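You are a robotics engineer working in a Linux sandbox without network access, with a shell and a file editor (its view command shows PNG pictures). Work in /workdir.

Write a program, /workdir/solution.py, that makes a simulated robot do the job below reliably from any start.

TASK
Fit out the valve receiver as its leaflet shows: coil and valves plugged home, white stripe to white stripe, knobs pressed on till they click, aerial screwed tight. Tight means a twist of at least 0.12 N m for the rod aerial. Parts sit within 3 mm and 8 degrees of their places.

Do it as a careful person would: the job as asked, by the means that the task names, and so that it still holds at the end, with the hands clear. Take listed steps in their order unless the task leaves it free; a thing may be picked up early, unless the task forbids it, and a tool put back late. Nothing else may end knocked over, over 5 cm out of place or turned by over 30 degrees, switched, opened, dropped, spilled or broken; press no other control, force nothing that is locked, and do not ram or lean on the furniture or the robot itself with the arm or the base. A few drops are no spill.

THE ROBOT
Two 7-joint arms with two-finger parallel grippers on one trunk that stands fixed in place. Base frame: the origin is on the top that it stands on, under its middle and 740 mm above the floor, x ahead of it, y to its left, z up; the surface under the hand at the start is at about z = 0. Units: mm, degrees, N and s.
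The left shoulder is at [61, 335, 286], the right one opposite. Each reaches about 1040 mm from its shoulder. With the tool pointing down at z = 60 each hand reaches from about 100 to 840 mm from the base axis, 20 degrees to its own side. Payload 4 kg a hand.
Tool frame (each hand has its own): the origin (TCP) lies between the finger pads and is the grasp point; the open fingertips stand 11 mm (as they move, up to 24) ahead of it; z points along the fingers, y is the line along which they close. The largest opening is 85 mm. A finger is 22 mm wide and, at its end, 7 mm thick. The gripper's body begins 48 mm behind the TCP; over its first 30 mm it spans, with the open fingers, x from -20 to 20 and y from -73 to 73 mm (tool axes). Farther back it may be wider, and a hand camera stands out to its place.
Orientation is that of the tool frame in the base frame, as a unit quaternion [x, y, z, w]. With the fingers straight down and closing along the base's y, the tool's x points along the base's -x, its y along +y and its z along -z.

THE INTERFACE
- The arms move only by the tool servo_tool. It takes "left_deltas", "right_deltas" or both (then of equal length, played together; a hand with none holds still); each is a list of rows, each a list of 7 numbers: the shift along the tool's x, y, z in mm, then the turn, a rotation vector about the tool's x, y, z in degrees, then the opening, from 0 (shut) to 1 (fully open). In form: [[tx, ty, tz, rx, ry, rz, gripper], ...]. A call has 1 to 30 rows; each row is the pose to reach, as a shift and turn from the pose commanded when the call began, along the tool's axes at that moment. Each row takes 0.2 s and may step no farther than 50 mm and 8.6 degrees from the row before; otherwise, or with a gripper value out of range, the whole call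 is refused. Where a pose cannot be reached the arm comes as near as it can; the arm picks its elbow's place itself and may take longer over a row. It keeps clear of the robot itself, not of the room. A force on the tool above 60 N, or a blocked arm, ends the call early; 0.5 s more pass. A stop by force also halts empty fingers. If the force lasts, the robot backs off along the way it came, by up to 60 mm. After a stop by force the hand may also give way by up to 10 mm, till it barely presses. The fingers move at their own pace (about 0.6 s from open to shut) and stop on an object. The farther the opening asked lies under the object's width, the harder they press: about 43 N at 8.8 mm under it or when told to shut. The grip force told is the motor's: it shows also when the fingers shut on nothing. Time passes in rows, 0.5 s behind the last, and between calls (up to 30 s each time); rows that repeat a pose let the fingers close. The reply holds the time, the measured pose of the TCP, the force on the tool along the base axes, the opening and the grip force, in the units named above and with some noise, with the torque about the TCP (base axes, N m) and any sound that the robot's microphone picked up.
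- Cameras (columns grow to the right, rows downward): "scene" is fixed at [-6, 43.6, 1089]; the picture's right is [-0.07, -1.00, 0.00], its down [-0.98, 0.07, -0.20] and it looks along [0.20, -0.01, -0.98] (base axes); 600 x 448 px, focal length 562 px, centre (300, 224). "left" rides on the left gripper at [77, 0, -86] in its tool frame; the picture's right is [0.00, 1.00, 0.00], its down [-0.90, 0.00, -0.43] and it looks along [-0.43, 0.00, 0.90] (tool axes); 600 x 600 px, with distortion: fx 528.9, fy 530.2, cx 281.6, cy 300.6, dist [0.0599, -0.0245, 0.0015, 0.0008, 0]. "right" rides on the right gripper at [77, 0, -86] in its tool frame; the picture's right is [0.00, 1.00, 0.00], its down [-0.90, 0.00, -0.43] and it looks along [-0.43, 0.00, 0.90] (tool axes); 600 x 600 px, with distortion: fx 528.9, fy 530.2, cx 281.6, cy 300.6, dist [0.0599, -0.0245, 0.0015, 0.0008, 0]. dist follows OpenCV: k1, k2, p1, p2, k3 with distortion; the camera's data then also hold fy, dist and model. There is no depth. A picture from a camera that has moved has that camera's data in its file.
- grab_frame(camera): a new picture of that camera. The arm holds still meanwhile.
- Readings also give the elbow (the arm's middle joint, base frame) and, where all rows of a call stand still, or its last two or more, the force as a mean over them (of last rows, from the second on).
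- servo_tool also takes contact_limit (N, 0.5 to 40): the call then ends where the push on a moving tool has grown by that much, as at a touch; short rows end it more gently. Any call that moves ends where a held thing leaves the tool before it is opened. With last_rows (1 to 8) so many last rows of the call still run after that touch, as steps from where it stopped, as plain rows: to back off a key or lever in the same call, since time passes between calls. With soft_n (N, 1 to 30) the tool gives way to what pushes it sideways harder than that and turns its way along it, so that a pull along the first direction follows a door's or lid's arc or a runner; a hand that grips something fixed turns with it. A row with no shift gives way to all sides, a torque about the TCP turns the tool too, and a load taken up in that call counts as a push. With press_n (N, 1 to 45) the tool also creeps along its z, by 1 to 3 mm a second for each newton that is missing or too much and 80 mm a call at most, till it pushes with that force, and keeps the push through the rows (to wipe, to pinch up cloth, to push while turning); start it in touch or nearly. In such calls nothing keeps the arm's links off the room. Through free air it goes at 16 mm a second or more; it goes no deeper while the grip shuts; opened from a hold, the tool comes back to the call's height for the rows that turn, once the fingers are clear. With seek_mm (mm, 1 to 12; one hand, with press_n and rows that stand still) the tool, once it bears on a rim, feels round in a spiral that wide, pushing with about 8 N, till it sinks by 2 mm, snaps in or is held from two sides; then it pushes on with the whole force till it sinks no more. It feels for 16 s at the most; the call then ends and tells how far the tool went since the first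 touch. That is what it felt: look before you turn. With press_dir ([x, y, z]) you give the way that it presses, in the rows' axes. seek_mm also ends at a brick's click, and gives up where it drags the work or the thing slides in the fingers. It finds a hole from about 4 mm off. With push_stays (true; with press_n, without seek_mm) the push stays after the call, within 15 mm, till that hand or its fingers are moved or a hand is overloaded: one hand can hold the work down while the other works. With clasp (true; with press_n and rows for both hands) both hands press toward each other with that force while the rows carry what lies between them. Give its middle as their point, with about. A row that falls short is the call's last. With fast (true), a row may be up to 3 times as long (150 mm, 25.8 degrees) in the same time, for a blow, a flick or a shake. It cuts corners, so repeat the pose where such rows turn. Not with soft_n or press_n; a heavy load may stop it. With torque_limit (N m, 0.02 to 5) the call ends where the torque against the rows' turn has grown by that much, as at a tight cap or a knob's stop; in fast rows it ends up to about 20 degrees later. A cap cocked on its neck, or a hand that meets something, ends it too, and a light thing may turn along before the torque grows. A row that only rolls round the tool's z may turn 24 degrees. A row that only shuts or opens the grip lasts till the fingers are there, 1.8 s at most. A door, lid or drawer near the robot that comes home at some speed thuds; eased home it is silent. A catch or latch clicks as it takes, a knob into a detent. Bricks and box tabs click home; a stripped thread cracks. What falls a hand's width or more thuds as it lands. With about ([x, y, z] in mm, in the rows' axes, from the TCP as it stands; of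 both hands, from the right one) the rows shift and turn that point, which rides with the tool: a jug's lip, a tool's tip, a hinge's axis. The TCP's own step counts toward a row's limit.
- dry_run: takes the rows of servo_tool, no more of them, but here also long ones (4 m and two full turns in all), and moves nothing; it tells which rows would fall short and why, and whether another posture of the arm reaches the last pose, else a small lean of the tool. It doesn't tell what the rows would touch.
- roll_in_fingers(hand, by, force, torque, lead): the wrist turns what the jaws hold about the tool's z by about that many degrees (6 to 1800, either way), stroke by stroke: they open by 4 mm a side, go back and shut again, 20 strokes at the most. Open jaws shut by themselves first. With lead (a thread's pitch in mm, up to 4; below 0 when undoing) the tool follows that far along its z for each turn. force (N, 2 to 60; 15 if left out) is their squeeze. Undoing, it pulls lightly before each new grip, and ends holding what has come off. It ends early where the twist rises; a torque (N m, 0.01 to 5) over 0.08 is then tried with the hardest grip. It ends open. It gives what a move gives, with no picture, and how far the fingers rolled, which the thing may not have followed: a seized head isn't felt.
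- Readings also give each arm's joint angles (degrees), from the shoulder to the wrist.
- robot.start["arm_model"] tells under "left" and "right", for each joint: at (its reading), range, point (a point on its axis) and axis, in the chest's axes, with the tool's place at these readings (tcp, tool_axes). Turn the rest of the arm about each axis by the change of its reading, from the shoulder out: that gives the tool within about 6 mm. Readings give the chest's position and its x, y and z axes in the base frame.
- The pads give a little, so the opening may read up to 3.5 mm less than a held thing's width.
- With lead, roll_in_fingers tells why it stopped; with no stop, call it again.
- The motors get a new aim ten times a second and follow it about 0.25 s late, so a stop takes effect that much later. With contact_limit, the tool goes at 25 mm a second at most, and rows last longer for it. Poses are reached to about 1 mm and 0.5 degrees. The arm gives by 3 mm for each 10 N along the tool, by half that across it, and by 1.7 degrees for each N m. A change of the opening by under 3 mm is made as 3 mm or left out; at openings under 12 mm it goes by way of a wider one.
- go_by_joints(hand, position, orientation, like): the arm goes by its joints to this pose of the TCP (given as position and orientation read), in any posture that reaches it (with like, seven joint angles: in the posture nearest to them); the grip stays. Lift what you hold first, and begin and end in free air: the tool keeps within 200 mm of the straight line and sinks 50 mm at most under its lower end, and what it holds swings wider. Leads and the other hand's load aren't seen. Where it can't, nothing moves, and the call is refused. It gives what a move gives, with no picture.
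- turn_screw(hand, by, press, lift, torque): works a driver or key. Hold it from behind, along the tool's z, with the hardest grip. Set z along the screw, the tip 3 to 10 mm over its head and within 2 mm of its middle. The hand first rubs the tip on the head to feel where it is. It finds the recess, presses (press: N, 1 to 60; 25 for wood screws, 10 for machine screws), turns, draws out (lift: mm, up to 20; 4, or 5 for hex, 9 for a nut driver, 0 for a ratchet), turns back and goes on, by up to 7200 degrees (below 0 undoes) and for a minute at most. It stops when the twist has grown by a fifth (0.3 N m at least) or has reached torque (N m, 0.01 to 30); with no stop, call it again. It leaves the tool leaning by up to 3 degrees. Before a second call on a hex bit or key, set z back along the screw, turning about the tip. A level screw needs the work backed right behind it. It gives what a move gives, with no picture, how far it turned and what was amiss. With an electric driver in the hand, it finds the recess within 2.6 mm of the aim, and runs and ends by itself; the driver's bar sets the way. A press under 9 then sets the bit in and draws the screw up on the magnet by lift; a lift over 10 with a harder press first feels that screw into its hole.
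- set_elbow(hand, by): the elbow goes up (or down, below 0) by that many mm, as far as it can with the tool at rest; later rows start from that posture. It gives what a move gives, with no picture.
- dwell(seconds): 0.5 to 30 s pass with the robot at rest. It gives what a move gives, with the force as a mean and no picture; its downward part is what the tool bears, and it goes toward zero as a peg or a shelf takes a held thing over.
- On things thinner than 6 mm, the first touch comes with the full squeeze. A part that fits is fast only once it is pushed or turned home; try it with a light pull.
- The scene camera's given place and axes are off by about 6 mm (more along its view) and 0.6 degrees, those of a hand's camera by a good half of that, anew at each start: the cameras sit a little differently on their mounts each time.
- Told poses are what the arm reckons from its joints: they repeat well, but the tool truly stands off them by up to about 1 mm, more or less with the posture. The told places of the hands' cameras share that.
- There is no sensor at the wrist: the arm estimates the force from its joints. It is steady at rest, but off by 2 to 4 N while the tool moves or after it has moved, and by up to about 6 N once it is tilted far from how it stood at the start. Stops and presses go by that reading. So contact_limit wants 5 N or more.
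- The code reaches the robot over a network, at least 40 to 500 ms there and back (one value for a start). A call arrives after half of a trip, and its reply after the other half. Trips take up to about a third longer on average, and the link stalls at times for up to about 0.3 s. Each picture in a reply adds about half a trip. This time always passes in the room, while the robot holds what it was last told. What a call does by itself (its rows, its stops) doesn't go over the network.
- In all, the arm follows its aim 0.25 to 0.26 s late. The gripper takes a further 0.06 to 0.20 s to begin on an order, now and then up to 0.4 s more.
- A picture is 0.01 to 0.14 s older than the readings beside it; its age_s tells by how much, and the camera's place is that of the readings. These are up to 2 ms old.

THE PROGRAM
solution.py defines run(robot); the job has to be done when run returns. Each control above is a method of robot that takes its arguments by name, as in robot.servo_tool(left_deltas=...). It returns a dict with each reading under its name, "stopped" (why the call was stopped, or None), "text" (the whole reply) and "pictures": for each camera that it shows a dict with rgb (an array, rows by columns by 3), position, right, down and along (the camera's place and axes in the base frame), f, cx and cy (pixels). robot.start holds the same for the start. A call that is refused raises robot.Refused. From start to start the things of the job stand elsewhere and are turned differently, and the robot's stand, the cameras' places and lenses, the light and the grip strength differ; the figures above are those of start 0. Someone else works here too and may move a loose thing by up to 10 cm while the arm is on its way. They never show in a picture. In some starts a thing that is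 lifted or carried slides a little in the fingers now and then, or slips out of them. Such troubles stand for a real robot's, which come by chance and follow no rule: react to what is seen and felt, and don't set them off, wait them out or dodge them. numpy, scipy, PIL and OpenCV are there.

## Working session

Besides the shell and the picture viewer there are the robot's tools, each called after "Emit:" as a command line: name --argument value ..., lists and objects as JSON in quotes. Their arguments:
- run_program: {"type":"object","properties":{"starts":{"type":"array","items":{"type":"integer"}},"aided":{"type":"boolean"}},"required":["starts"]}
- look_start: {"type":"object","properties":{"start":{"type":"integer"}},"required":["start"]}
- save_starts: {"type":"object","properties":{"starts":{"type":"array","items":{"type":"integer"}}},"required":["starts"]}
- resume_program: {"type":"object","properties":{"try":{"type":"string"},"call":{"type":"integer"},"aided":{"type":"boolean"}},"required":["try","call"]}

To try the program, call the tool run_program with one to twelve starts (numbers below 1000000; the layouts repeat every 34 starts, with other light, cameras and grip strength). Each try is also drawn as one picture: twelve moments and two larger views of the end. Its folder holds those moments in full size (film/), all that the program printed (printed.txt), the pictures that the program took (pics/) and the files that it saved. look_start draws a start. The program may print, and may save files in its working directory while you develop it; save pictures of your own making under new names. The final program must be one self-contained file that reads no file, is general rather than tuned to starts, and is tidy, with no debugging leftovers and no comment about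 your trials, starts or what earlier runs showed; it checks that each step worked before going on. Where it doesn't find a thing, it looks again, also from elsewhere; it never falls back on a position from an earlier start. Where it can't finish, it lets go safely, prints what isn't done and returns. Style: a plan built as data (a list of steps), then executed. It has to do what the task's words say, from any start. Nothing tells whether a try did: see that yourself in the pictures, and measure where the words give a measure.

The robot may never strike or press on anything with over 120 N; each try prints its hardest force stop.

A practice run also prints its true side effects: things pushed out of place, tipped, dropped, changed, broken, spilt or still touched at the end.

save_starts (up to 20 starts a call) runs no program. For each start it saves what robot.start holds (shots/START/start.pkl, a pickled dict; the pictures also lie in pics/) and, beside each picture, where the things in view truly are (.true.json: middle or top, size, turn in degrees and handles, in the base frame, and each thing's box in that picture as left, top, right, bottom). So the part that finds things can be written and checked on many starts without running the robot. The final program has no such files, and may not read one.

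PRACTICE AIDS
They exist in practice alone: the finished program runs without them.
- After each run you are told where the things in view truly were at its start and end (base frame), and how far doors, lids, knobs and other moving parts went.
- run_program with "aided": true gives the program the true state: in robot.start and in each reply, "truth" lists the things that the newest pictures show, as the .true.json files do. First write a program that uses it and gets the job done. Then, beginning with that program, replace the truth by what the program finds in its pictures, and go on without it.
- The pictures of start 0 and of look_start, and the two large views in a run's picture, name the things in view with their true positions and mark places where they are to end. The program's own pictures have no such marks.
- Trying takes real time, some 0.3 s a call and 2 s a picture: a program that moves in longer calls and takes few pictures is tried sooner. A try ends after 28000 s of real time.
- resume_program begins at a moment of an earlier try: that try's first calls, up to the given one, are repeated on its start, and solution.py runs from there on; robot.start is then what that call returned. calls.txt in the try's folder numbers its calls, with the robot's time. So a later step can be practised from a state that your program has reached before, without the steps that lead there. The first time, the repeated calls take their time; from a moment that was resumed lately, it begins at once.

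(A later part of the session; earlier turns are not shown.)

```bash
cd /workdir && wc -l dev/s*.py && cat dev/s4_vision.py
```

```text
    95 dev/s1_core.py
   177 dev/s2_shapes.py
   222 dev/s3_things.py
   310 dev/s4_vision.py
   218 dev/s5_scene.py
   323 dev/s6_hand.py
   239 dev/s7_grasp.py
   547 dev/s8_job.py
    13 dev/show.py
  2131 dev/sol.py
  2265 dev/soldev.py
  6540 total


# ---------------------------------------------------------------------------------------------
# Vision
# ---------------------------------------------------------------------------------------------

ALL_ROUND = unit([way for way in itertools.product((-1, 0, 1), repeat=3) if any(way)])


class View:
    """A picture with its camera's pose, and with the depth of whatever is known to block the sight."""

    def __init__(self, camera, picture, mount, cast):
        self.camera, self.rgb = camera, picture["rgb"].astype(np.float32)
        self.pose = frame(picture["position"], picture["along"], picture["right"]) @ mount
        self.focal = np.array([picture["f"], picture.get("fy", picture["f"])])
        self.centre = np.array([picture["cx"], picture["cy"]])
        self.distortion = picture.get("dist", np.zeros(5))
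        self.blocked, self.solids, self.walls = np.full(self.rgb.shape[:2], np.inf, np.float32), [], []
        self.tones = self.tones_without(cast)

    def tones_without(self, cast):
        """The picture in the terms of COLOURS, the camera's colour cast taken out."""
        red, green, blue = np.log(cv2.GaussianBlur(self.rgb, (0, 0), 0.8) + 8).transpose(2, 0, 1)
        light = (red + green + blue) / 3
        small = cv2.resize(light, None, fx=0.125, fy=0.125, interpolation=cv2.INTER_AREA)
        around = cv2.medianBlur((small * 45).astype(np.uint8), 23).astype(np.float32) / 45
        tones = np.dstack([red - green, green - blue, light - cv2.resize(around, light.shape[::-1])]) - cast
        burnt_out = self.rgb.min(2) > 235
        tones[burnt_out] = tones[burnt_out] * (0, 0, 1) + BURNT_OUT
        return tones

    def at(self, place):
        view = copy.copy(self)
        view.pose = place
        return view

    def remounted(self, mount):
        """The same view with its camera's place corrected, and its blind spots drawn anew."""
        view = self.at(self.pose @ mount)
        view.blocked, view.solids = np.full_like(self.blocked, np.inf), []
        return view.behind(self.solids)

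    def behind(self, solids, walls=()):
        """The same view, with small solids and large walls hiding what lies behind them."""
        view = copy.copy(self)
        view.blocked, view.solids = self.blocked.copy(), self.solids + solids
        view.walls = self.walls + moved(walls, inverse(self.pose))
        for solid in moved(solids, inverse(self.pose)):
            points = (solid.grid(80.0)[:, None] + (solid.radius + 1) * ALL_ROUND).reshape(-1, 3)
            points = points[points[:, 2] > 15]
            if len(points) > 2:
                hull = cv2.convexHull(self.pixels(points).astype(np.int32))
                covered = cv2.fillConvexPoly(np.zeros(view.blocked.shape, np.uint8), hull, 1) > 0
                view.blocked[covered] = np.minimum(view.blocked[covered], points[:, 2].min())
        return view

    def pixels(self, local):
        k1, k2, p1, p2, k3 = self.distortion
        flat = local[..., :2] / np.maximum(local[..., 2:], 1.0)
        x, y = np.clip(flat[..., 0], -1, 1), np.clip(flat[..., 1], -1, 1)
        r2 = x * x + y * y
        bend = np.stack([2 * p1 * x * y + p2 * (r2 + 2 * x * x), 2 * p2 * x * y + p1 * (r2 + 2 * y * y)], -1)
        return (flat * (1 + r2 * (k1 + r2 * (k2 + r2 * k3)))[..., None] + bend) * self.focal + self.centre

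    def inside(self, pixels):
        return np.clip(pixels, 3, np.array(self.rgb.shape[1::-1]) - 4)

    def index(self, pixels):
        """The rows and the columns of the nearest pixels inside the picture."""
        return tuple(np.moveaxis(self.inside(pixels).round().astype(int), -1, 0)[::-1])

    def sees(self, points):
        """The pixels of the points, and which of them are in sight."""
        local = apply(inverse(self.pose), points)
        pixels, depths = self.pixels(local), local[..., 2]
        seen = (self.inside(pixels) == pixels).all(-1) & (15 < depths) & (depths < self.blocked[self.index(pixels)])
        for wall in self.walls:
            seen &= ~wall.hides(local)
        return pixels, seen


def sample(image, pixels):
    grid = pixels.reshape(len(pixels), -1, 2).astype(np.float32)
    values = cv2.remap(image, grid, None, cv2.INTER_LINEAR, borderMode=cv2.BORDER_REPLICATE)
    return values.reshape(*pixels.shape[:-1], 3)


def resemblance(tones, colour):
    middle, spread = np.array(COLOURS[colour], np.float32)
    return np.exp(-0.5 * (((tones - middle) / spread) ** 2).sum(-1))


def edge_field(layers):
    """The squared slope of a picture as complex numbers, which tell an edge's direction but not its sense."""
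    down, right = np.gradient(np.atleast_3d(layers), axis=(0, 1))
    return ((down + 1j * right) ** 2).sum(-1)


def evened(edges):
    """An edge field in which all clear edges count alike."""
    return edges / (np.abs(edges) + 0.004)


def search(patches, views, height, yaws, cell, count, area=None):
    """The level poses at which a pattern of patches best matches the views, laid flat at a height."""
    y, x = np.meshgrid(np.arange(-760, 700, cell), np.arange(-80, 820, cell))
    plane = np.dstack([x, y, np.full(x.shape, height)])
    maps, looks = dict.fromkeys((colour for colour, *_ in patches), 0), 0
    for view in views:
        pixels, seen = view.sees(plane)
        tones, looks = sample(view.tones, pixels), looks + seen
        for colour in maps:
            maps[colour] += seen * (evened(edge_field(tones)) if colour == "edge" else resemblance(tones, colour))
    maps = {colour: (values / np.maximum(looks, 1)).astype(np.complex64) for colour, values in maps.items()}
    half = math.ceil(max(np.linalg.norm(np.vstack(inner), axis=1).max() for _, _, inner, _ in patches) / cell) + 2
    best, best_yaw = np.full(x.shape, -9, np.float32), np.zeros(x.shape)
    for yaw in yaws:
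        kernels = dict.fromkeys(maps, 0)
        for colour, weight, inner, without in patches:
            mask = np.zeros((2 * half + 1,) * 2, np.uint8)
            for corners, value in [(corners, 255) for corners in inner] + [(corners, 0) for corners in without]:
                cells = (corners @ turn(z=yaw)[:2, :2].T / cell + half)[:, ::-1]
                cv2.fillPoly(mask, [np.round(cells * 16).astype(np.int32)], value, cv2.LINE_AA, 4)
            kernel = edge_field(cv2.GaussianBlur(mask / 255, (0, 0), 0.7)) if colour == "edge" else mask / 255
            kernels[colour] = kernels[colour] + weight * kernel / np.abs(kernel).sum()
        score = sum(cv2.filter2D(side(maps[colour]), -1, side(kernel), borderType=cv2.BORDER_CONSTANT)
                    for colour, kernel in kernels.items() for side in (np.real, np.imag) if side(kernel).any())
        best_yaw[score > best], best = yaw, np.maximum(score, best)
    if area:
        best[area.distance(plane) > 0] = -9
    found = []
    while len(found) < count and best.max() > 0.15:
        peak = np.unravel_index(best.argmax(), best.shape)
        found.append(shift(x[peak], y[peak], height) @ turn(z=best_yaw[peak]))
        best[np.hypot(x - x[peak], y - y[peak]) < 16] = -9
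    return found


def likeness(part, trials, views, fields):
    """How well the views and their edge fields show a part, for rows that each hold its middle and its axis."""
    heights = np.linspace(4, part.length - 8, 10)
    bands = [((low < heights) & (heights <= high), colour) for low, high, colour in part.bands]
    points = trials[:, None, :3] + (heights - part.middle)[:, None] * unit(trials[:, None, 3:])
    colours, flanks, looks = np.zeros((3, len(trials), len(heights)))
    for view, field in zip(views, fields):
        near = view.sees(trials[:, :3])[1]
        pixels, seen = view.sees(points[near])
        across = unit(pixels[:, -1:, ::-1] - pixels[:, :1, ::-1]) * (1, -1)
        radii = part.radius(heights) * view.focal[0] / apply(inverse(view.pose), trials[near, :3])[:, 2:]
        left, middle, right = (view.index(pixels + side * radii[..., None] * across) for side in (-1, 0, 1))
        colours[near] += seen * sum(band * resemblance(view.tones[middle], colour) for band, colour in bands)
        flanks[near] += seen * ((field[left] + field[right]) * (across @ (-1j, 1)) ** 2).real
        looks[near] += seen
    matches = [(colours / (looks + 1))[:, band].mean(1) for band, _ in bands]
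    return (0.2 + (flanks / (looks + 1)).mean(1)) * np.prod(matches, 0) ** (0.7 / len(bands))


def search_any_tilt(part, views, count):
    """The poses at which a part best matches the views: random ones, sifted and bettered step by step."""
    fields = [gaussian_filter(evened(edge_field(view.tones)), 2) for view in views]
    random, size, found = np.random.default_rng(), (300000, 3), []
    trials = np.c_[random.uniform((0, -600, 15), (700, 500, 110), size), unit(random.normal(size=size))]
    scores = likeness(part, trials, views, fields)
    for kept, step in np.geomspace((6000, 1), (400, 0.15), 60):
        order = np.argsort(-scores)[:int(kept)]
        trials, scores = trials[order], scores[order]
        others = trials + step * random.normal(size=trials.shape) * np.repeat((10, 0.5), 3)
        other_scores = likeness(part, others, views, fields)
        trials, scores = np.where((other_scores > scores)[:, None], others, trials), np.maximum(scores, other_scores)
    while len(found) < count and scores.max() > 0:
        middle, axis = trials[scores.argmax()].reshape(2, 3)
        found.append(frame(middle, axis, UP) @ shift(z=-part.middle))
        scores[np.linalg.norm(trials[:, :3] - middle, axis=1) < 16] = 0
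    return found


def edges_near(view, pixels, normals, reach):
    """Along each normal: where the picture has edges, and how clear they are."""
    steps = np.arange(-reach - 2.0, reach + 3)
    beside = np.array([-1.5, 0, 1.5])[:, None] * (normals[:, ::-1] * (1, -1))[:, None, None]
    line = sample(view.rgb, pixels[:, None, None] + steps[:, None, None] * normals[:, None, None] + beside).mean(2)
    slope = np.linalg.norm(line[:, 2:] - line[:, :-2], axis=2)
    before, here, after = slope[:, :-2], slope[:, 1:-1], slope[:, 2:]
    peak = (here >= before) & (here > after)
    places = steps[2:-2] + peak * 0.5 * (before - after) / np.minimum(before - 2 * here + after, -1e-6)
    contrast = (here / (line[:, 2:-2].mean(2) + 40)) ** 2
    return places, peak * contrast / (contrast + 0.12 ** 2)


@dataclass
class Fit:
    pose: np.ndarray
    support: float  # the share of the outline in sight that lies on edges of the pictures
    views: list  # the views, their cameras corrected
    mounts: dict  # the correction of each camera


def best_of(fits):
    return max(fits, key=lambda found: found.support, default=Fit(None, 0.0, [], {}))


def fit(shape, start, views, slack, loose=(0.0, 0.0), blurs=(3.0, 1.5, 0.7, 0.35)):
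    """Move a shape till its outline lies on the edges in the views.

    slack tells how far it may shift and turn about its own axes, loose how far the cameras may.
    """
    cameras = sorted({view.camera for view in views}) if loose[0] else []
    spread = np.r_[slack, np.tile(np.repeat(loose, 3), len(cameras))] + 1e-4
    change, hits = np.zeros(len(spread)), np.zeros(1)

    def shape_pose(x):
        return start @ shift(z=shape.middle) @ nudge(x) @ shift(z=-shape.middle)

    def mount(camera, x):
        return nudge(x[6 + 6 * cameras.index(camera):]) if cameras else np.eye(4)

    def pixels_of(view, points, x):
        return view.pixels(apply(inverse(view.pose @ mount(view.camera, x)) @ shape_pose(x), points))

    for blur in blurs:
        groups = []
        for view in views:
            local = view.at(inverse(shape_pose(change)) @ view.pose @ mount(view.camera, change))
            points, directions = shape.edges(local.pose[:3, 3])
            pixels, seen = local.sees(points)
            if seen.sum() < 12:
                continue
            points, pixels = points[seen], pixels[seen]
            normals = unit(pixels_of(view, points + 0.2 * directions[seen], change) - pixels)[:, ::-1] * (1, -1)
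            width = max(0.9, blur * view.focal[0] / np.median(np.linalg.norm(points - local.pose[:3, 3], axis=1)))
            slopes = np.column_stack([((pixels_of(view, points, change + 0.05 * step) - pixels) * normals).sum(1)
                                      for step in np.eye(len(change))]) / 0.05
            groups.append((slopes, width, *edges_near(view, pixels, normals, int(2.5 * width) + 1)))
        if not groups:
            return Fit(start, 0.0, views, {})
        origin = change.copy()
        for _ in range(15):
            matrix, pull, hits = np.diag(spread ** -2), -change / spread ** 2, []
            for slopes, width, places, clarity in groups:
                offsets = places - (slopes @ (change - origin))[:, None]
                weights = clarity * np.exp(-0.5 * (offsets / width) ** 2)
                trust = 1 / (weights.sum(1) + 0.3) / (2 * width) ** 2
                matrix += slopes.T @ (slopes * (trust * weights.sum(1))[:, None])
                pull += slopes.T @ (trust * (weights * offsets).sum(1))
                hits.append(weights.max(1))
            change = change + np.linalg.solve(matrix, pull)
        hits = np.concatenate(hits)
    return Fit(shape_pose(change), hits.sum() / (len(hits) + 15),
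               [view.at(view.pose @ mount(view.camera, change)) for view in views],
               {camera: mount(camera, change) for camera in cameras})


def colour_match(part, place, views):
    """How well a part at this pose shows its colours, from 0 to 1."""
    scores, weights = [], []
    for low, high, colour in part.bands:
        rings = [np.c_[circle(0, 0, 0.6 * part.radius(z)), np.full(24, z)] for z in np.linspace(low + 3, high - 3, 8)]
        points, values = np.vstack(rings), []
        for view in views:
            local = view.at(inverse(place) @ view.pose)
            pixels, seen = local.sees(points)
            if high == part.bands[-1][1] or abs(unit(local.pose[:3, 3])[2]) < 0.7:
                values += list(resemblance(sample(view.tones, pixels), colour)[seen])
        if len(values) > 40:
            scores.append(np.log(np.mean(values) + 1e-6))
            weights.append(min(high - low, 24))
    return math.exp(np.average(scores, weights=weights)) if scores else 0.0


def right_way_round(part, place, views):
    """The part's pose; a knob's is turned over where the views show the bore in its other face."""
    votes = 0
    for view in views if part.kind == "knob" else ():
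        local = view.at(inverse(place) @ view.pose)
        over = unit(local.pose[:3, 3] - part.middle * UP)[2]
        face = np.array([np.c_[circle(0, 0, r), np.full(24, part.length * (over > 0))] for r in (1, 2.5, 4, 8, 9)])
        pixels, seen = local.sees(face)
        if abs(over) > 0.5 and seen[:3].all():
            light = sample(view.rgb, pixels).mean(-1)
            bore = np.percentile(light[:3], 8) < 0.7 * np.median(light[3:])
            votes += 1 if bore == (over > 0) else -1
    return part.turned_over(place) if votes > 0 else place


def stripe_azimuth(place, views):
    """Where the white stripe stands on a valve's foot, in degrees about its axis, or None.

    The views show the valve spun about its axis, so gloss and shade are what they have in common.
    """
    ring, steps = circle(0, 0, 14.9, 360), np.arange(360)
    points = np.dstack([np.tile(ring[:, None], (1, 8, 1)), np.tile(np.linspace(5, 19, 8), (360, 1))])
    lights, sights = [], []
    for view in views:
        local = view.at(inverse(place) @ view.pose)
        pixels, seen = local.sees(points)
        towards = round(math.degrees(math.atan2(local.pose[1, 3], local.pose[0, 3])))
        facing = np.clip((unit(local.pose[:2, 3] - ring) * unit(ring)).sum(1) - 0.35, 0, None) * seen.mean(1)
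        lights.append(np.roll(np.log(np.median(sample(view.rgb, pixels).min(2), 1) + 15), -towards))
        sights.append((towards, facing))
    total, weights = np.zeros(360), np.full(360, 0.05)
    for light, (towards, facing) in zip(lights - np.median(lights, 0), sights):
        on, beside = ([light[(steps - towards + way * off) % 360] for way in (-1, 1)] for off in (4, 12))
        total, weights = total + facing * (np.min(on, 0) - np.max(beside, 0)), weights + facing
    score = total / weights
    best = int(score.argmax())
    off = wrap(steps - best)
    if score[best] < max(0.15, 1.5 * score[np.abs(off) > 20].max()):
        return None
    return best + off[(np.abs(off) < 8) & (score > score[best] / 2)].mean()
```

```bash
cd /workdir && cat dev/s5_scene.py
```

```text
# ---------------------------------------------------------------------------------------------
# What is known about the table
# ---------------------------------------------------------------------------------------------

PART_FAINT, PART_SEEN, PART_PLAIN, OUTLINE_SEEN = 0.15, 0.26, 0.34, 0.5
SHIFTED = 1.2  # mm, more than two sights of a thing at rest differ by


class Trouble(Exception):
    """Something did not go as planned."""


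class Refusal(Trouble):
    """The robot would not make a move."""


def upright(place):
    return place[2, 2] > 0.8


def lying(place):
    return abs(place[2, 2]) <= 0.8


def depth_shows(part, place, views):
    """Whether two of the lines of sight on a part at this pose differ enough to tell how far off it is."""
    middle = apply(place, part.middle * UP)
    rays = [view.pose[:3, 3] - middle for view in views if view.sees(middle[None])[1][0]]
    return any(angle_between(a, b) >= 8 for a, b in itertools.combinations(rays, 2))


def judge(part, guess, views, level=False):
    """How convincingly the views show a part near the guess, and its pose there; level keeps height and tilt."""
    free = 0.02 if level else 1.0
    slack = (5 * free, 4, 4, 8, 6 * free, 0) if lying(guess) else (4, 4, 4 * free, 2 * free, 2 * free, 0)
    found = fit(part, guess, views, slack, blurs=(3, 1.5, 0.8))
    return found.support * colour_match(part, found.pose, views) ** 0.5, found.pose


class Scene:
    """The poses of the things, as they were last seen."""

    def __init__(self):
        self.board = self.leaflet = self.cabinet = None
        self.loose, self.seated, self.letdowns = {}, [], collections.defaultdict(list)

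    def seat(self, part):
        return self.cabinet @ shift(*part.seat)

    def height(self, place):
        """How high a pose is over the sockets."""
        return (inverse(self.cabinet) @ place)[2, 3]

    def part_solids(self, without=None):
        places = {**self.loose, **{part: self.seat(part) for part in self.seated}}
        return [solid for part in places if part is not without for solid in moved(part.solids, places[part])]

    def walls(self):
        """The walls as near as they can be, which is beyond all loose parts."""
        nearest, farthest = self.board[:3, 3] + CORNER
        points = np.vstack([nearest] + [apply(place, part.balls[:, :3]) for part, place in self.loose.items()])
        return moved(WALLS, pose(np.minimum(points.max(0), farthest)))

    def floor(self):
        return TABLE + moved(BOARD_SOLIDS[:1], self.board)

    def obstacles(self, without=None):
        """What stands on the table and the board."""
        return (self.walls() + moved(BOARD_SOLIDS[1:], self.board) + moved(LEAFLET_SOLIDS, self.leaflet)
                + moved(CABINET_SOLIDS, self.cabinet) + self.part_solids(without))

    def solids(self):
        if self.cabinet is None:
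            return moved(TABLE, shift(z=190))
        return self.floor() + self.obstacles()

    def find_board(self, views):
        best = best_of(fit(BOARD, guess @ shift(z=-20), views, (8, 8, 0, 0, 0, 2), (2, 0.3), (5, 3, 1.5, 0.7))
                       for guess in search(BOARD.patches, views, 20, range(-12, 13, 2), 4, 2))
        if best.support < OUTLINE_SEEN:
            return False
        for leaflet in search(LEAFLET_PATCHES, views, 4, range(-8, 9), 3, 1, BEHIND_BOARD.moved(best.pose)):
            self.board, self.leaflet = best.pose, shift(z=-4) @ leaflet
            return True
        return False

    def fit_cabinet(self, guess, views, slack, loose, blurs):
        seated = [solid for part in self.seated for solid in moved(part.solids, guess @ shift(*part.seat))]
        return fit(CABINET, guess, [view.behind(seated) for view in views], slack, loose, blurs)

    def find_cabinet(self, views):
        best = best_of(self.fit_cabinet(guess @ shift(x, 0, CABINET_TOP - 80) @ turn(z=flip), views,
                                        (6, 6, 2, 1, 1, 3), (2, 0.3), (4, 2, 1, 0.5))
                       for guess in search(CABINET.patches, views, 80, range(0, 360, 4), 4, 1)
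                       for flip in (0, 180) for x in (-12, 0, 12))
        if best.support >= OUTLINE_SEEN:
            self.cabinet = best.pose
        return best.support >= OUTLINE_SEEN

    def confirm_cabinet(self, views):
        """Whether the cabinet still shows where it was; where it has shifted, it may have rocked as well."""
        for slack in ((3, 3, 0.7, 0.3, 0.3, 1), (3, 3, 2, 2, 2, 1)):
            found = self.fit_cabinet(self.cabinet, views, slack, (0, 0), (3, 1.5, 0.7, 0.35))
            if apart(self.cabinet, found.pose)[0] < SHIFTED:
                break
        if found.support >= OUTLINE_SEEN:
            self.cabinet = found.pose
        return found.support >= OUTLINE_SEEN

    def camera_mount(self, views):
        """The correction of a camera that was turned over the cabinet, or None.

        With it, all views put the cabinet in one place, and its highest foot on the board.
        """
        guesses = [self.cabinet @ shift(x, y) for x, y in itertools.product((0, -7, 7), repeat=2)]
        fits = [best_of(self.fit_cabinet(guess, [view], (6, 6, 3, 1, 1, 2), (0, 0), (4, 2, 1, 0.5))
                        for guess in guesses) for view in views]
        if min(found.support for found in fits) < OUTLINE_SEEN:
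            return None

        def misfit(x):
            cabinet, mount = self.cabinet @ nudge(x[:6]), nudge(x[6:])
            errors = [six_of(inverse(cabinet) @ view.pose @ mount @ inverse(view.pose) @ found.pose)
                      for view, found in zip(views, fits)]
            return np.r_[np.ravel(errors / np.repeat((0.2, 0.07), 3)), x[6:] / np.repeat((3.5, 0.35), 3),
                         (apply(cabinet, OVER_FEET)[:, 2].max() - CABINET_TOP) / 0.6]

        best = least_squares(misfit, np.zeros(12))
        if np.abs(best.fun).max() > 10:
            return None
        self.cabinet = self.cabinet @ nudge(best.x[:6])
        return nudge(best.x[6:])

    def colour_cast(self, views):
        """How the board's hue in the views differs from its true one."""
        points = apply(self.board, list(itertools.product(range(-160, 161, 10), range(-370, 371, 10), [BOARD_TOP])))
        tones = []
        for view in self.clear_of_others(None, views):
            pixels, seen = view.behind(moved(BOARD_SOLIDS[1:], self.board)).sees(points)
            tones.append(sample(view.tones, pixels)[seen])
        return np.float32((np.median(np.vstack(tones), 0) - COLOURS["beige"][0]) * (1, 1, 0))

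    def clear_of_others(self, part, views):
        solids = MAST[:2] + moved(LEAFLET_SOLIDS, self.leaflet) + self.part_solids(part)
        return [view.behind(solids, moved(CABINET_SOLIDS[:1], self.cabinet)) for view in views]

    def could_rest(self, part, place):
        """Whether a part at this pose would be neither in the air nor inside something."""
        rows = placed(part.balls, place)
        bulk = MAST + moved(CABINET_SOLIDS[:1], self.cabinet) + moved(LEAFLET_SOLIDS, self.leaflet)
        ground = self.floor() + self.obstacles(part)
        sunk = any(rack.distance(apply(place, part.middle * UP)) < 0 for rack in moved(BOARD_SOLIDS[1:], self.board))
        return clearance(rows, bulk) > -10 and clearance(rows, ground) < 14 and not sunk

    def doubt(self, part):
        """Forget where a part is, and trust that place less from now on."""
        self.letdowns[part].append(self.loose.pop(part))

    def guesses(self, part, views, floor):
        """Poses in which the part may rest on a surface at this height."""
        lying = search(part.patches(False), views, floor + part.width(0, part.length) / 2, range(0, 360, 10), 2.5, 4)
        band, foot = 0.9 * part.bands[-1][1], floor + (0 if part.kind == "knob" else 14)
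        standing = search(part.patches(True), views, foot + band, [0], 2.5, 3)
        return ([guess @ turn(y=90) @ shift(z=-part.middle) for guess in lying]
                + [guess @ shift(z=-band) for guess in standing])

    def note(self, part, place):
        """Keep a loose part's pose; where a single view has put it into the board, it is raised."""
        sunk = -clearance(placed(part.balls, place), self.floor())
        self.loose[part] = shift(z=max(0.0, sunk - 2)) @ place

    def find(self, part, views, needed=PART_SEEN, fallen=False):
        """Search the views for a loose part; one that has fallen may be on the cabinet, or lean on something."""
        views = self.clear_of_others(part, views)
        guesses = self.guesses(part, views, BOARD_TOP)
        if part.kind != "knob":
            guesses += [self.board @ shift(*hole, RACK_TOP) for hole in RACK_HOLES + [AERIAL_PEG]]
        if fallen:
            guesses += self.guesses(part, views, CABINET_TOP + PANEL) + [self.seat(part) @ shift(z=5)]
            guesses += [guess for guess in search_any_tilt(part, views, 5) if depth_shows(part, guess, views)]
        hints = [place for score, place in (judge(part, guess, views) for guess in guesses) if score >= PART_FAINT]
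        finds = [(score - 0.1 * sum(apart(place, before)[0] < 25 for before in self.letdowns[part]), place)
                 for score, place in (judge(part, hint, views) for hint in hints) if self.could_rest(part, place)]
        score, place = max(finds, key=lambda found: found[0], default=(-math.inf, None))
        if score > needed:
            self.note(part, judge(part, right_way_round(part, place, views), views)[1])
        return score > needed

    def confirm(self, part, views):
        """Whether the part still shows where it was; its pose is brought up to date."""
        views = self.clear_of_others(part, views)
        score, place = judge(part, self.loose[part], views)
        if score >= PART_SEEN:
            if not depth_shows(part, place, views):
                place = judge(part, self.loose[part], views, level=True)[1]
            self.note(part, right_way_round(part, place, views))
        return score >= PART_SEEN

    def in_sight(self, part, view):
        """The share of a loose part that the view should show."""
        return self.clear_of_others(part, [view])[0].sees(apply(self.loose[part], part.balls[:, :3]))[1].mean()

    def gone_from(self, part, view):
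        """Whether the view looks at the part's place and shows nothing like it."""
        return (self.in_sight(part, view) > 0.6
                and judge(part, self.loose[part], self.clear_of_others(part, [view]))[0] < PART_SEEN / 2)

    def refresh(self, views):
        """Follow up the loose parts that are in full sight, and the cabinet."""
        outline = apply(self.cabinet, CABINET.lines[0])
        if max(view.sees(outline)[1].mean() for view in views) > 0.3 and not self.confirm_cabinet(views):
            self.find_cabinet(views)
        for part in list(self.loose):
            if max(self.in_sight(part, view) for view in views) > 0.8 and not self.confirm(part, views):
                if self.gone_from(part, views[-1]):
                    self.find(part, views, PART_PLAIN)
```

```bash
cd /workdir && cat dev/s8_job.py
```

```text
# ---------------------------------------------------------------------------------------------
# The job
# ---------------------------------------------------------------------------------------------

SEARCH_ORDER = [RED, ORANGE_KNOB, COIL, AERIAL, GOLD, CREAM_KNOB, SILVER, CLEAR]  # the plainest first
SURVEY = [("left", 310), ("right", -450), ("right", -200), ("left", 50)]  # which camera looks from which y
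OUTLOOKS = [(340, 0), (400, 20), (400, -15)]  # from which x, and how many degrees back towards the robot
LINE_UP = 100.0  # how far above its place a part is brought first
MISSED = 11.0  # a part that stands prouder than this has missed its holes or its shaft
ENTERED = 7.5  # below this it has found them
STANDS = 6.0  # below this it stands by itself
ROLL_TWIST = 0.17  # N m at which the aerial has run down its thread
TEST_TWIST = 0.15  # N m, a quarter more than counts as tight


def glimpse(part, hold, view):
    """The fit of a held part in one view of the hand's own camera."""
    return fit(part, hold, [view], (2, 2, 2, 2, 2, 0))


class Job:
    def __init__(self, robot):
        self.scene = Scene()
        self.left, self.right = self.hands = [Hand(robot, side, self.scene) for side in ("left", "right")]
        self.left.other, self.right.other = self.right, self.left
        self.failed_grasps, self.overview, self.doubts = [], [], collections.Counter()

    # Looking

    def look_over_table(self, x, lean):
        """Pictures of the whole table from high above."""
        views = []
        for side, y in SURVEY:
            hand = getattr(self, side)
            if abs(y - hand.other.pose[1, 3]) < 330:
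                hand.other.park()
            hand.travel(aimed((x, y, 500), turn(y=lean)[:3, :3] @ -UP, (1, 0, 0)))
            if not hand.part:
                hand.set_jaws(FULL_OPENING)
            views.append(hand.past_load(hand.look()))
        return views

    def find_receiver(self):
        for outlook in OUTLOOKS:
            self.overview = self.look_over_table(*outlook)
            if self.scene.find_board(self.overview) and self.scene.find_cabinet(self.overview):
                return
        raise Trouble("the receiver is not to be seen")

    def calibrate(self, side):
        """Find how a camera sits on its hand, by turning the hand over the cabinet."""
        hand, middle, views = getattr(self, side), np.r_[self.scene.cabinet[:2, 3], CRUISE + 30], []
        hand.other.park()
        for swing in sorted((-110, 0, 110), key=lambda swing: swing * hand.sign):
            hand.travel(pointing_down(middle, hand.arm.outward(middle) + swing))
            views.append(hand.look())
        mount = self.scene.camera_mount(views)
        if mount is None:
            self.find_receiver()
            raise Trouble(f"the {side} camera does not show the cabinet where it should")
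        hand.mount = mount
        self.overview = [view.remounted(mount) if view.camera == side else view for view in self.overview]

    def balance_colours(self):
        self.scene.find_board(self.overview)
        for hand in self.hands:
            own = [view for view in self.overview if view.camera == hand.side]
            hand.cast = self.scene.colour_cast(own)
            for view in own:
                view.tones = view.tones - hand.cast

    def find_parts(self):
        missing = [part for part in SEARCH_ORDER if not self.scene.find(part, self.overview)]
        if missing:
            views = self.look_over_table(*OUTLOOKS[1])
            for part in missing:
                self.scene.find(part, views)

    def find_again(self, part):
        """Look over the table from one outlook after another till the part shows; else follow the best hint."""
        scene, all_views = self.scene, []
        for outlook, needed in zip(OUTLOOKS, (PART_PLAIN, PART_PLAIN, PART_SEEN)):
            views = self.look_over_table(*outlook)
            all_views += views
            if not scene.confirm_cabinet(views):
                scene.find_cabinet(views)
            for other in SEARCH_ORDER:
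                if other in scene.loose and max(scene.in_sight(other, view) for view in views) > 0.6:
                    if not scene.confirm(other, views):
                        del scene.loose[other]
                if other is not part and other not in scene.seated and other not in scene.loose:
                    scene.find(other, views)
            if any(scene.find(part, group, needed, fallen=True) for group in (views, all_views)):
                return
        if not scene.find(part, all_views, -math.inf, fallen=True):
            raise Trouble(f"the {part.name} is not to be seen")

    def look_twice(self, grasp):
        """Pictures from where the hand hovers over a grasp and from beside that place, so that depth can be told."""
        hand, (place, *onward), views = grasp.hand, grasp.stops(), []
        sides = [pose(80 * unit(way * place[:3, axis] * (1, 1, 0))) @ place for axis in (1, 0) for way in (1, -1)]
        sides = [side for side in sides if clearance(placed(hand.body(), side), hand.surroundings()) > 15
                 and hand.posture([side, place], hand.beyond_own_arm()) is not None]
        sides.sort(key=lambda side: angle_between((inverse(side @ CAMERA) @ grasp.tool)[:3, 3], UP) > 28)
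        for side in sides:
            with contextlib.suppress(Trouble):
                hand.travel(side, [place])
                views.append(hand.look())
                break
        hand.travel(place, onward)
        return views + [hand.look()]

    # Getting hold of a part

    def holder(self, part):
        return next((hand for hand in self.hands if hand.part is part), None)

    def fitters(self, part):
        """The hands that reach the part's place."""
        tools = np.array([pointing_down(apply(self.scene.seat(part), (part.crown + rise) * UP))
                          for rise in (15, 25 + LINE_UP)])
        return [hand for hand in self.hands if hand.arm.reaches(tools).all()] or self.hands

    def choose_grasp(self, part, before=None):
        """A grasp from which the part can go on to its place, or else one to move it into the open with."""
        place, failed = self.scene.loose[part], self.failed_grasps
        pickers = [hand if upright(place) else hand.other for hand in self.fitters(part)]
        choices = [(best_grasp(part, place, pickers, False, failed, before), 0)]
        if choices[0][0] is None or choices[0][0].cost > 40:
            choices.append((best_grasp(part, place, self.hands, True, failed, before), 20))
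            choices.append((best_shove(part, place, self.hands, failed, before) if lying(place) else None, 30))
        choices = [(grasp.cost + bother, grasp) for grasp, bother in choices if grasp]
        if not choices:
            failed.clear()
            self.scene.doubt(part)
            raise Trouble(f"there is no room to take hold of the {part.name}")
        return min(choices, key=lambda choice: choice[0])[1]

    def see_closely(self, part, views):
        """Bring what is in sight up to date, and make sure of the part."""
        scene = self.scene
        if scene.gone_from(part, views[-1]):
            del views[:-1]
        scene.refresh(views)
        if not scene.confirm(part, views) and not scene.find(part, views):
            scene.doubt(part)
            raise Trouble(f"the {part.name} is not where it was")

    def close_in(self, part):
        """Bring a hand to just above the part, looking on the way; returns the grasp."""
        grasp = self.choose_grasp(part)

        def stands(views):
            """Plan the grasp afresh; tells whether the hand can go straight on to it."""
            nonlocal grasp
            self.see_closely(part, views)
            before, grasp = grasp, self.choose_grasp(part, grasp)
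            return (grasp.hand is hand and max(apart(before.tool, grasp.tool)) < 30
                    and hand.glides(hand.joints, grasp.stops(), self.scene.solids(), 0.5))

        for _ in range(12):
            hand = grasp.hand
            hand.other.park([grasp.hover(), grasp.tool])
            hand.set_jaws(grasp.opening)
            self.failed_grasps.append(grasp)
            if not all(hand.guard_allows(goal) for goal in grasp.stops()):
                grasp = self.choose_grasp(part)
                continue
            views = self.look_twice(grasp)
            planned = self.failed_grasps.pop()
            if stands(views):
                hand.set_jaws(grasp.opening)
                hand.settle(grasp.hover())
                hand.settle(grasp.above())
                if stands(views + [hand.look()]):
                    return grasp
                hand.withdraw(0)
            self.failed_grasps.append(planned)
        raise Trouble(f"the {part.name} keeps turning up elsewhere")

    def pick_up(self, part):
        """Lift a loose part, or shove it aside where the fingers have no room yet."""
        scene = self.scene
        if part not in scene.loose:
            self.find_again(part)
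        grasp = self.close_in(part)
        hand = grasp.hand
        self.failed_grasps.append(grasp)
        hand.set_jaws(grasp.opening)
        hand.settle(grasp.above())
        if grasp.rolls:
            hand.settle(shift(z=15) @ grasp.tool)
            hand.touch_down(shift(z=-5) @ grasp.tool, 1.5, 5.0)
            hand.press_along(grasp.shove, 8.0)
            scene.loose[part] = pose(grasp.shove / 2) @ scene.loose[part]
        elif hand.touch_down(grasp.tool, force=8) > 3:
            raise Trouble(f"something is in the way of the fingers at the {part.name}")
        elif grasp.shove is not None:
            hand.touch_down(pose(grasp.shove) @ grasp.tool, 3.0, 5.0)
            hand.slide(pose(-SHOVE_GAP * unit(grasp.shove)) @ hand.aim, 4.0)
            scene.loose[part] = pose((hand.pose - grasp.tool)[:3, 3] * (1, 1, 0)) @ scene.loose[part]
        else:
            try:
                hand.grip(part, scene.loose[part], grasp.width)
            except Trouble:
                scene.doubt(part)
                raise
            del scene.loose[part], scene.letdowns[part][:]
        self.failed_grasps.clear()
        hand.slide(shift(z=25) @ hand.aim, 8)
        hand.withdraw(0)

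    def put_down(self, hand):
        part = hand.part
        hand.other.park()
        tool = spot_for(hand)
        hand.travel(hand.raised(tool), [tool])
        hand.settle(shift(z=35) @ tool)
        hand.touch_down(shift(z=-8) @ tool, 2.0, 5.0)
        self.scene.loose[part] = hand.pose @ hand.hold
        hand.release(20)
        hand.withdraw()

    def check_hold(self, hand, views, loose=(0.0, 0.0)):
        """Bring the part's pose in the hand up to date from views taken at the hand's present pose."""
        part, views = hand.part, [hand.carried(view) for view in views]
        pads = shift(z=fingertip(hand.width) - 11)
        best = None
        for slid, swung in [(0, 0), (0, 12), (0, -12), (8, 0), (-8, 0), (0, 25), (0, -25), (16, 0), (-16, 0)]:
            guess = pads @ turn(y=swung) @ inverse(pads) @ hand.hold @ shift(z=slid)
            found = fit(part, guess, views, (2, 2, 3, 3, 3, 0), loose)
            if best is None or found.support > best.support + 0.03:
                best = found
        if best.support < 0.25:
            raise Trouble(f"the {part.name} does not show in the {hand.side} hand")
        hand.hold = right_way_round(part, best.pose, views)

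    def hand_over(self, giver):
        """The other hand takes the part by its crown."""
        taker, part = giver.other, giver.part
        self.check_hold(giver, [giver.look()])
        solids = self.scene.solids() + MAST
        meeting = next((place for place in meetings(giver) if clearance(placed(giver.body(), place), solids) > 10
                        and giver.posture([place], solids) is not None and taking(giver, place)), None)
        if meeting is None:
            return self.put_down(giver)
        taker.park()
        giver.travel(meeting)
        grasp = taking(giver, meeting)
        taker.set_jaws(grasp.opening)
        taker.travel(grasp.tool @ shift(z=part.crown - part.length - 25), [grasp.tool])
        self.check_hold(giver, [giver.look(), taker.look()], (0.7, 0.1))
        grasp = taking(giver, giver.pose, taker.pose[:3, 0])
        if grasp is None or apart(taker.pose, grasp.tool)[1] > 40:
            raise Trouble(f"the {part.name} has shifted in the {giver.side} hand")
        taker.settle(grasp.tool @ shift(z=part.crown - part.length - 10))
        if taker.touch_down(grasp.tool, force=8) > 3:
            raise Trouble(f"something is in the way of the fingers at the {part.name}")
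        taker.grip(part, giver.pose @ giver.hold, grasp.width)
        giver.release(30)
        giver.slide(giver.aim @ shift(z=-50))

    def fetch(self, part):
        """Get the part into a hand that holds it from above and reaches its place; returns that hand."""
        for _ in range(12):
            hand = self.holder(part)
            if hand is None:
                self.pick_up(part)
            elif hand.holds_from_above() and hand in self.fitters(part):
                return hand
            elif not hand.holds_from_above() and hand.held_at() < part.waist + 8 and hand.other in self.fitters(part):
                self.hand_over(hand)
            else:
                self.put_down(hand)
        raise Trouble(f"the {part.name} cannot be taken by its top")

    def inspect(self, hand):
        """Show the held part to the other camera from all sides, to find its foot and, on a valve, its stripe.

        Returns how the part showed at the outset in the hand's own camera.
        """
        part, viewer, own, views = hand.part, hand.other, None, []
        show = frame(STAGE, (0, hand.sign, 1), (-1, 0, 0))
        shows = [show @ turn(z=spin) @ turn(y=180) @ shift(z=-hand.hold[2, 3]) for spin in (-135, -45, 45, 135)]
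        if hand.roll < 0:
            shows.reverse()
        if max(np.linalg.norm(each.pose[:3, 3] - STAGE) for each in self.hands) > 150:
            viewer.park()
            hand.travel(shows[0])
        viewer.set_jaws(FULL_OPENING)
        viewer.travel(frame(apply(show, (0, 0, -5)), (0, hand.sign, -1), -show[:3, 2]) @ shift(z=-62))
        for place in shows:
            hand.travel(place)
            own = own or hand.carried(hand.look())
            views.append(hand.carried(viewer.look()))
        found = best_of(fit(part, hand.hold @ shift(z=slid), views, (2, 2, 20, 3, 3, 0), (1.5, 0.3))
                        for slid in (0, -6, 6, -12))
        if found.support < 0.4:
            self.check_hold(hand, [hand.look(), viewer.look()], (0.7, 0.1))
            raise Trouble(f"the {part.name} has shifted in the {hand.side} hand")
        if part.kind == "valve":
            azimuth = stripe_azimuth(found.pose, found.views)
            if azimuth is None:
                raise Trouble(f"the stripe of the {part.name} does not show")
            plain, keyed = found, dataclasses.replace(part, keyed=True)
            found = fit(keyed, plain.pose @ turn(z=azimuth + 90), plain.views, (1, 1, 1, 1, 1, 3), (1.0, 0.2),
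                        (1.0, 0.6, 0.35))
            if found.support < plain.support - 0.04:
                raise Trouble(f"the pins of the {part.name} do not go with its stripe")
        hand.hold = found.pose
        return glimpse(part, hand.hold, own)

    # Putting a part in its place

    def check_slip(self, hand, view, before):
        """Make sure that the part's foot still shows where it did at its inspection."""
        now = glimpse(hand.part, before.pose, hand.carried(view))
        old, new = (found.views[0].sees(found.pose[None, :3, 3])[0] for found in (before, now))
        moved_by = np.linalg.norm(new - old)
        if (moved_by > 2.3 or now.support < 0.5 * before.support) and self.doubts[hand.part] < 3:
            self.doubts[hand.part] += 1
            raise Trouble(f"the {hand.part.name} has shifted in the {hand.side} hand")

    def line_up(self, hand):
        """Bring the held part to just above its place; returns the tool's pose with the part at home."""
        part, scene, views = hand.part, self.scene, []
        inspected = None if part.kind == "knob" else self.inspect(hand)
        hand.other.park([pointing_down(apply(scene.seat(part), rise * UP)) for rise in (60, 60 + LINE_UP)])
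        yaws = [0] if part.kind == "valve" else range(0, 360, 10)
        tools = [scene.seat(part) @ turn(z=yaw) @ inverse(hand.hold) for yaw in yaws]
        try:
            turned = inverse(scene.seat(part)) @ roomiest(hand, tools, hand.width + 12, part, LINE_UP) @ hand.hold
        except Trouble:
            self.put_down(hand)
            raise

        def tool(rise):
            return scene.seat(part) @ shift(z=rise) @ turned @ inverse(hand.hold)

        hand.travel(tool(LINE_UP), [tool(0)])
        for rise in (LINE_UP, 40):
            hand.settle(tool(rise))
            view, before = hand.look(), scene.cabinet
            if inspected:
                self.check_slip(hand, view, inspected)
            else:
                self.check_hold(hand, [view])
            if not hand.holds_from_above():
                raise Trouble(f"the {part.name} is the wrong way up in the {hand.side} hand")
            views.append(hand.past_load(view))
            if not scene.confirm_cabinet(views) or apart(before, scene.cabinet)[0] > 8:
                hand.withdraw(0)
                self.find_receiver()
                raise Trouble("the cabinet is not where it was")
        hand.settle(tool(24))
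        return tool(0)

    def standing_proud(self, hand, askew=0.0):
        """How high the held part is over its place; a share of how far it is beside the place may count as well."""
        x, y, z = (inverse(self.scene.seat(hand.part)) @ hand.pose @ hand.hold)[:3, 3]
        return z + askew * math.hypot(x, y)

    def bear_down(self, hand, forces, lowest):
        """Push towards a height over the cabinet with one force after another till something snaps, then ease off.

        A cabinet that overhangs the board rocks under the load, and the hand has to go along with it.
        """
        scene, down = self.scene, -self.scene.cabinet[:3, 2]
        for force in forces:
            before = scene.cabinet
            hand.push(down, force, scene.height(hand.pose) - lowest)
            if hand.snapped:
                break
            scene.confirm_cabinet([hand.past_load(hand.look())])
            if apart(before, scene.cabinet)[0] > SHIFTED:
                along = scene.cabinet @ inverse(before) @ hand.aim
                hand.strain(pose((hand.aim - along)[:3, 3] @ down * down) @ along, 2.0)
        hand.ease_off(down)

    def let_go(self, hand):
        self.scene.seated.append(hand.part)
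        hand.release()
        hand.slide(shift(z=30) @ hand.aim, 10)
        hand.withdraw(0)
        self.scene.confirm_cabinet([hand.look()])

    def push_home(self, part):
        """Plug in a valve or press on a knob."""
        hand = self.fetch(part)
        home = self.line_up(hand)
        lowest = self.scene.height(home) - (2.5 if part.kind == "knob" else 7)
        hand.snapped = False
        hand.touch_down(home, 2.0)
        self.bear_down(hand, [14], lowest)
        if not hand.snapped and self.standing_proud(hand) > ENTERED:
            hand.feel_for_hole(-self.scene.cabinet[:3, 2])
        if not hand.snapped and self.standing_proud(hand, askew=0.5) < MISSED:
            self.bear_down(hand, [26, 34, 40], lowest)
        if not hand.snapped:
            self.check_hold(hand, [hand.look()])
            if self.standing_proud(hand) > STANDS:
                hand.slide(shift(z=30) @ hand.aim, 8)
                raise Trouble(f"the {part.name} does not go into its place")
        self.let_go(hand)
        if not hand.snapped:
            self.press_down(hand, part)

    def press_down(self, hand, part):
        """Press a part that stands in its place home with the shut fingertips."""
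        scene = self.scene
        scene.seated.remove(part)
        scene.loose[part] = scene.seat(part) @ shift(z=3)
        tool = upright_over(hand, part, part.length, 0)
        hand.set_jaws(0)
        hand.travel(shift(z=50) @ tool, [tool])
        hand.settle(shift(z=20) @ tool)
        hand.touch_down(shift(z=-3) @ tool, 2.0)
        self.bear_down(hand, [14, 30, 44, 52], scene.height(tool) - 7)
        proud = (inverse(scene.seat(part)) @ hand.pose)[2, 3] - fingertip(0) - part.length
        hand.slide(shift(z=30) @ hand.aim, 10)
        hand.withdraw(0)
        scene.confirm_cabinet([hand.look()])
        if not hand.snapped and abs(proud) > 1.8:
            raise Trouble(f"the {part.name} does not go home")
        del scene.loose[part]
        scene.seated.append(part)

    def set_on_stud(self, part):
        hand = self.fetch(part)
        hand.touch_down(self.line_up(hand), 1.5, 5.0)
        if not (0.5 < self.standing_proud(hand) < MISSED and hand.feel_for_thread()):
            hand.slide(shift(z=30) @ hand.aim, 8)
            raise Trouble(f"the {part.name} does not sit on its stud")
        self.scene.seated.append(part)
        hand.release(18)
        return hand

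    def screw_on(self, part):
        if part in self.scene.seated:
            hand = min(self.fitters(part), key=lambda hand: apart(hand.pose, self.scene.seat(part))[0])
        else:
            hand = self.set_on_stud(part)
        grip = upright_over(hand, part, part.crown, 7)
        hand.withdraw(0)
        hand.other.park()
        hand.set_jaws(25)
        hand.travel(shift(z=60) @ grip, [grip])
        try:
            self.run_down(hand, part, grip)
            self.tighten(hand, part, grip)
        finally:
            hand.set_jaws(25)
        hand.withdraw(0)

    def run_down(self, hand, part, grip):
        """Roll the aerial down its thread, turn by turn, till it stiffens."""
        for turns in range(10):
            hand.settle(shift(z=max(0, 5 - turns)) @ grip, 15)
            reply = hand.command("roll_in_fingers", hand=hand.side, by=360, force=30, torque=ROLL_TWIST, lead=1.0)
            hand.opening = hand.width
            if apart(hand.pose, grip)[1] > 100:
                hand.slide(hand.aim @ turn(z=math.copysign(90, -hand.roll)))
            if "nothing" in reply["text"]:
                self.scene.seated.remove(part)
                raise Trouble(f"the {part.name} is not on its stud")
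            if turns >= 3 and (reply["strokes"] > 5 or "stopped" in reply["text"]):
                return

    def tighten(self, hand, part, grip):
        """Turn the aerial on with the full grip till it keeps holding against the twist, then till the fingers slip."""
        def stroke(**options):
            hand.set_jaws(17)
            hand.settle(grip @ turn(z=-20))
            hand.set_jaws(0)
            if hand.width < 3:
                self.scene.seated.remove(part)
                raise Trouble(f"the {part.name} is not on its stud")
            return hand.slide(grip @ turn(z=20), **options)

        held = 0
        for _ in range(30):
            held = held + 1 if stroke(torque_limit=TEST_TWIST) else 0
            if held == 3:
                stroke()
                stroke()
                return
        raise Trouble(f"the {part.name} does not hold against {TEST_TWIST} N m")

    def clear_hands(self):
        for hand in self.hands:
            hand.withdraw()
        for hand in self.hands:
            hand.park()

    def recover(self, afresh):
        """Take the hands out of harm's way; to begin afresh, they put down what they hold."""
        for hand in sorted(self.hands, key=lambda hand: hand.part is not None):
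            hand.withdraw(0 if hand.part else 60)
        for hand in self.hands if afresh else ():
            if hand.part:
                self.put_down(hand)
            hand.park()


PLAN = [
    ("find the receiver", Job.find_receiver),
    ("calibrate the left camera", Job.calibrate, "left"),
    ("calibrate the right camera", Job.calibrate, "right"),
    ("balance their colours", Job.balance_colours),
    ("find the parts", Job.find_parts),
    ("plug in the green coil", Job.push_home, COIL),
    ("plug in the red valve", Job.push_home, RED),
    ("plug in the gold valve", Job.push_home, GOLD),
    ("plug in the silver valve", Job.push_home, SILVER),
    ("plug in the clear valve", Job.push_home, CLEAR),
    ("press on the cream knob", Job.push_home, CREAM_KNOB),
    ("press on the orange knob", Job.push_home, ORANGE_KNOB),
    ("screw on the aerial", Job.screw_on, AERIAL),
    ("take the hands clear", Job.clear_hands),
]
TRIES = 12


def attempt(job, action, *arguments):
    """Try a step till it has worked; returns whether it has."""
    for tries in range(1, TRIES + 1):
        try:
            action(job, *arguments)
            return True
        except Trouble as trouble:
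            print(f"Trouble: {trouble}.")
            with contextlib.suppress(Trouble):
                job.recover(afresh=tries % 4 == 0)
    return False


def run(robot):
    job = Job(robot)
    for done, (_, action, *arguments) in enumerate(PLAN):
        if not attempt(job, action, *arguments):
            with contextlib.suppress(Trouble):
                job.clear_hands()
            print("Not done: " + "; ".join(name for name, *_ in PLAN[done:]) + ".")
            return
    print("The receiver is fitted out.")
```

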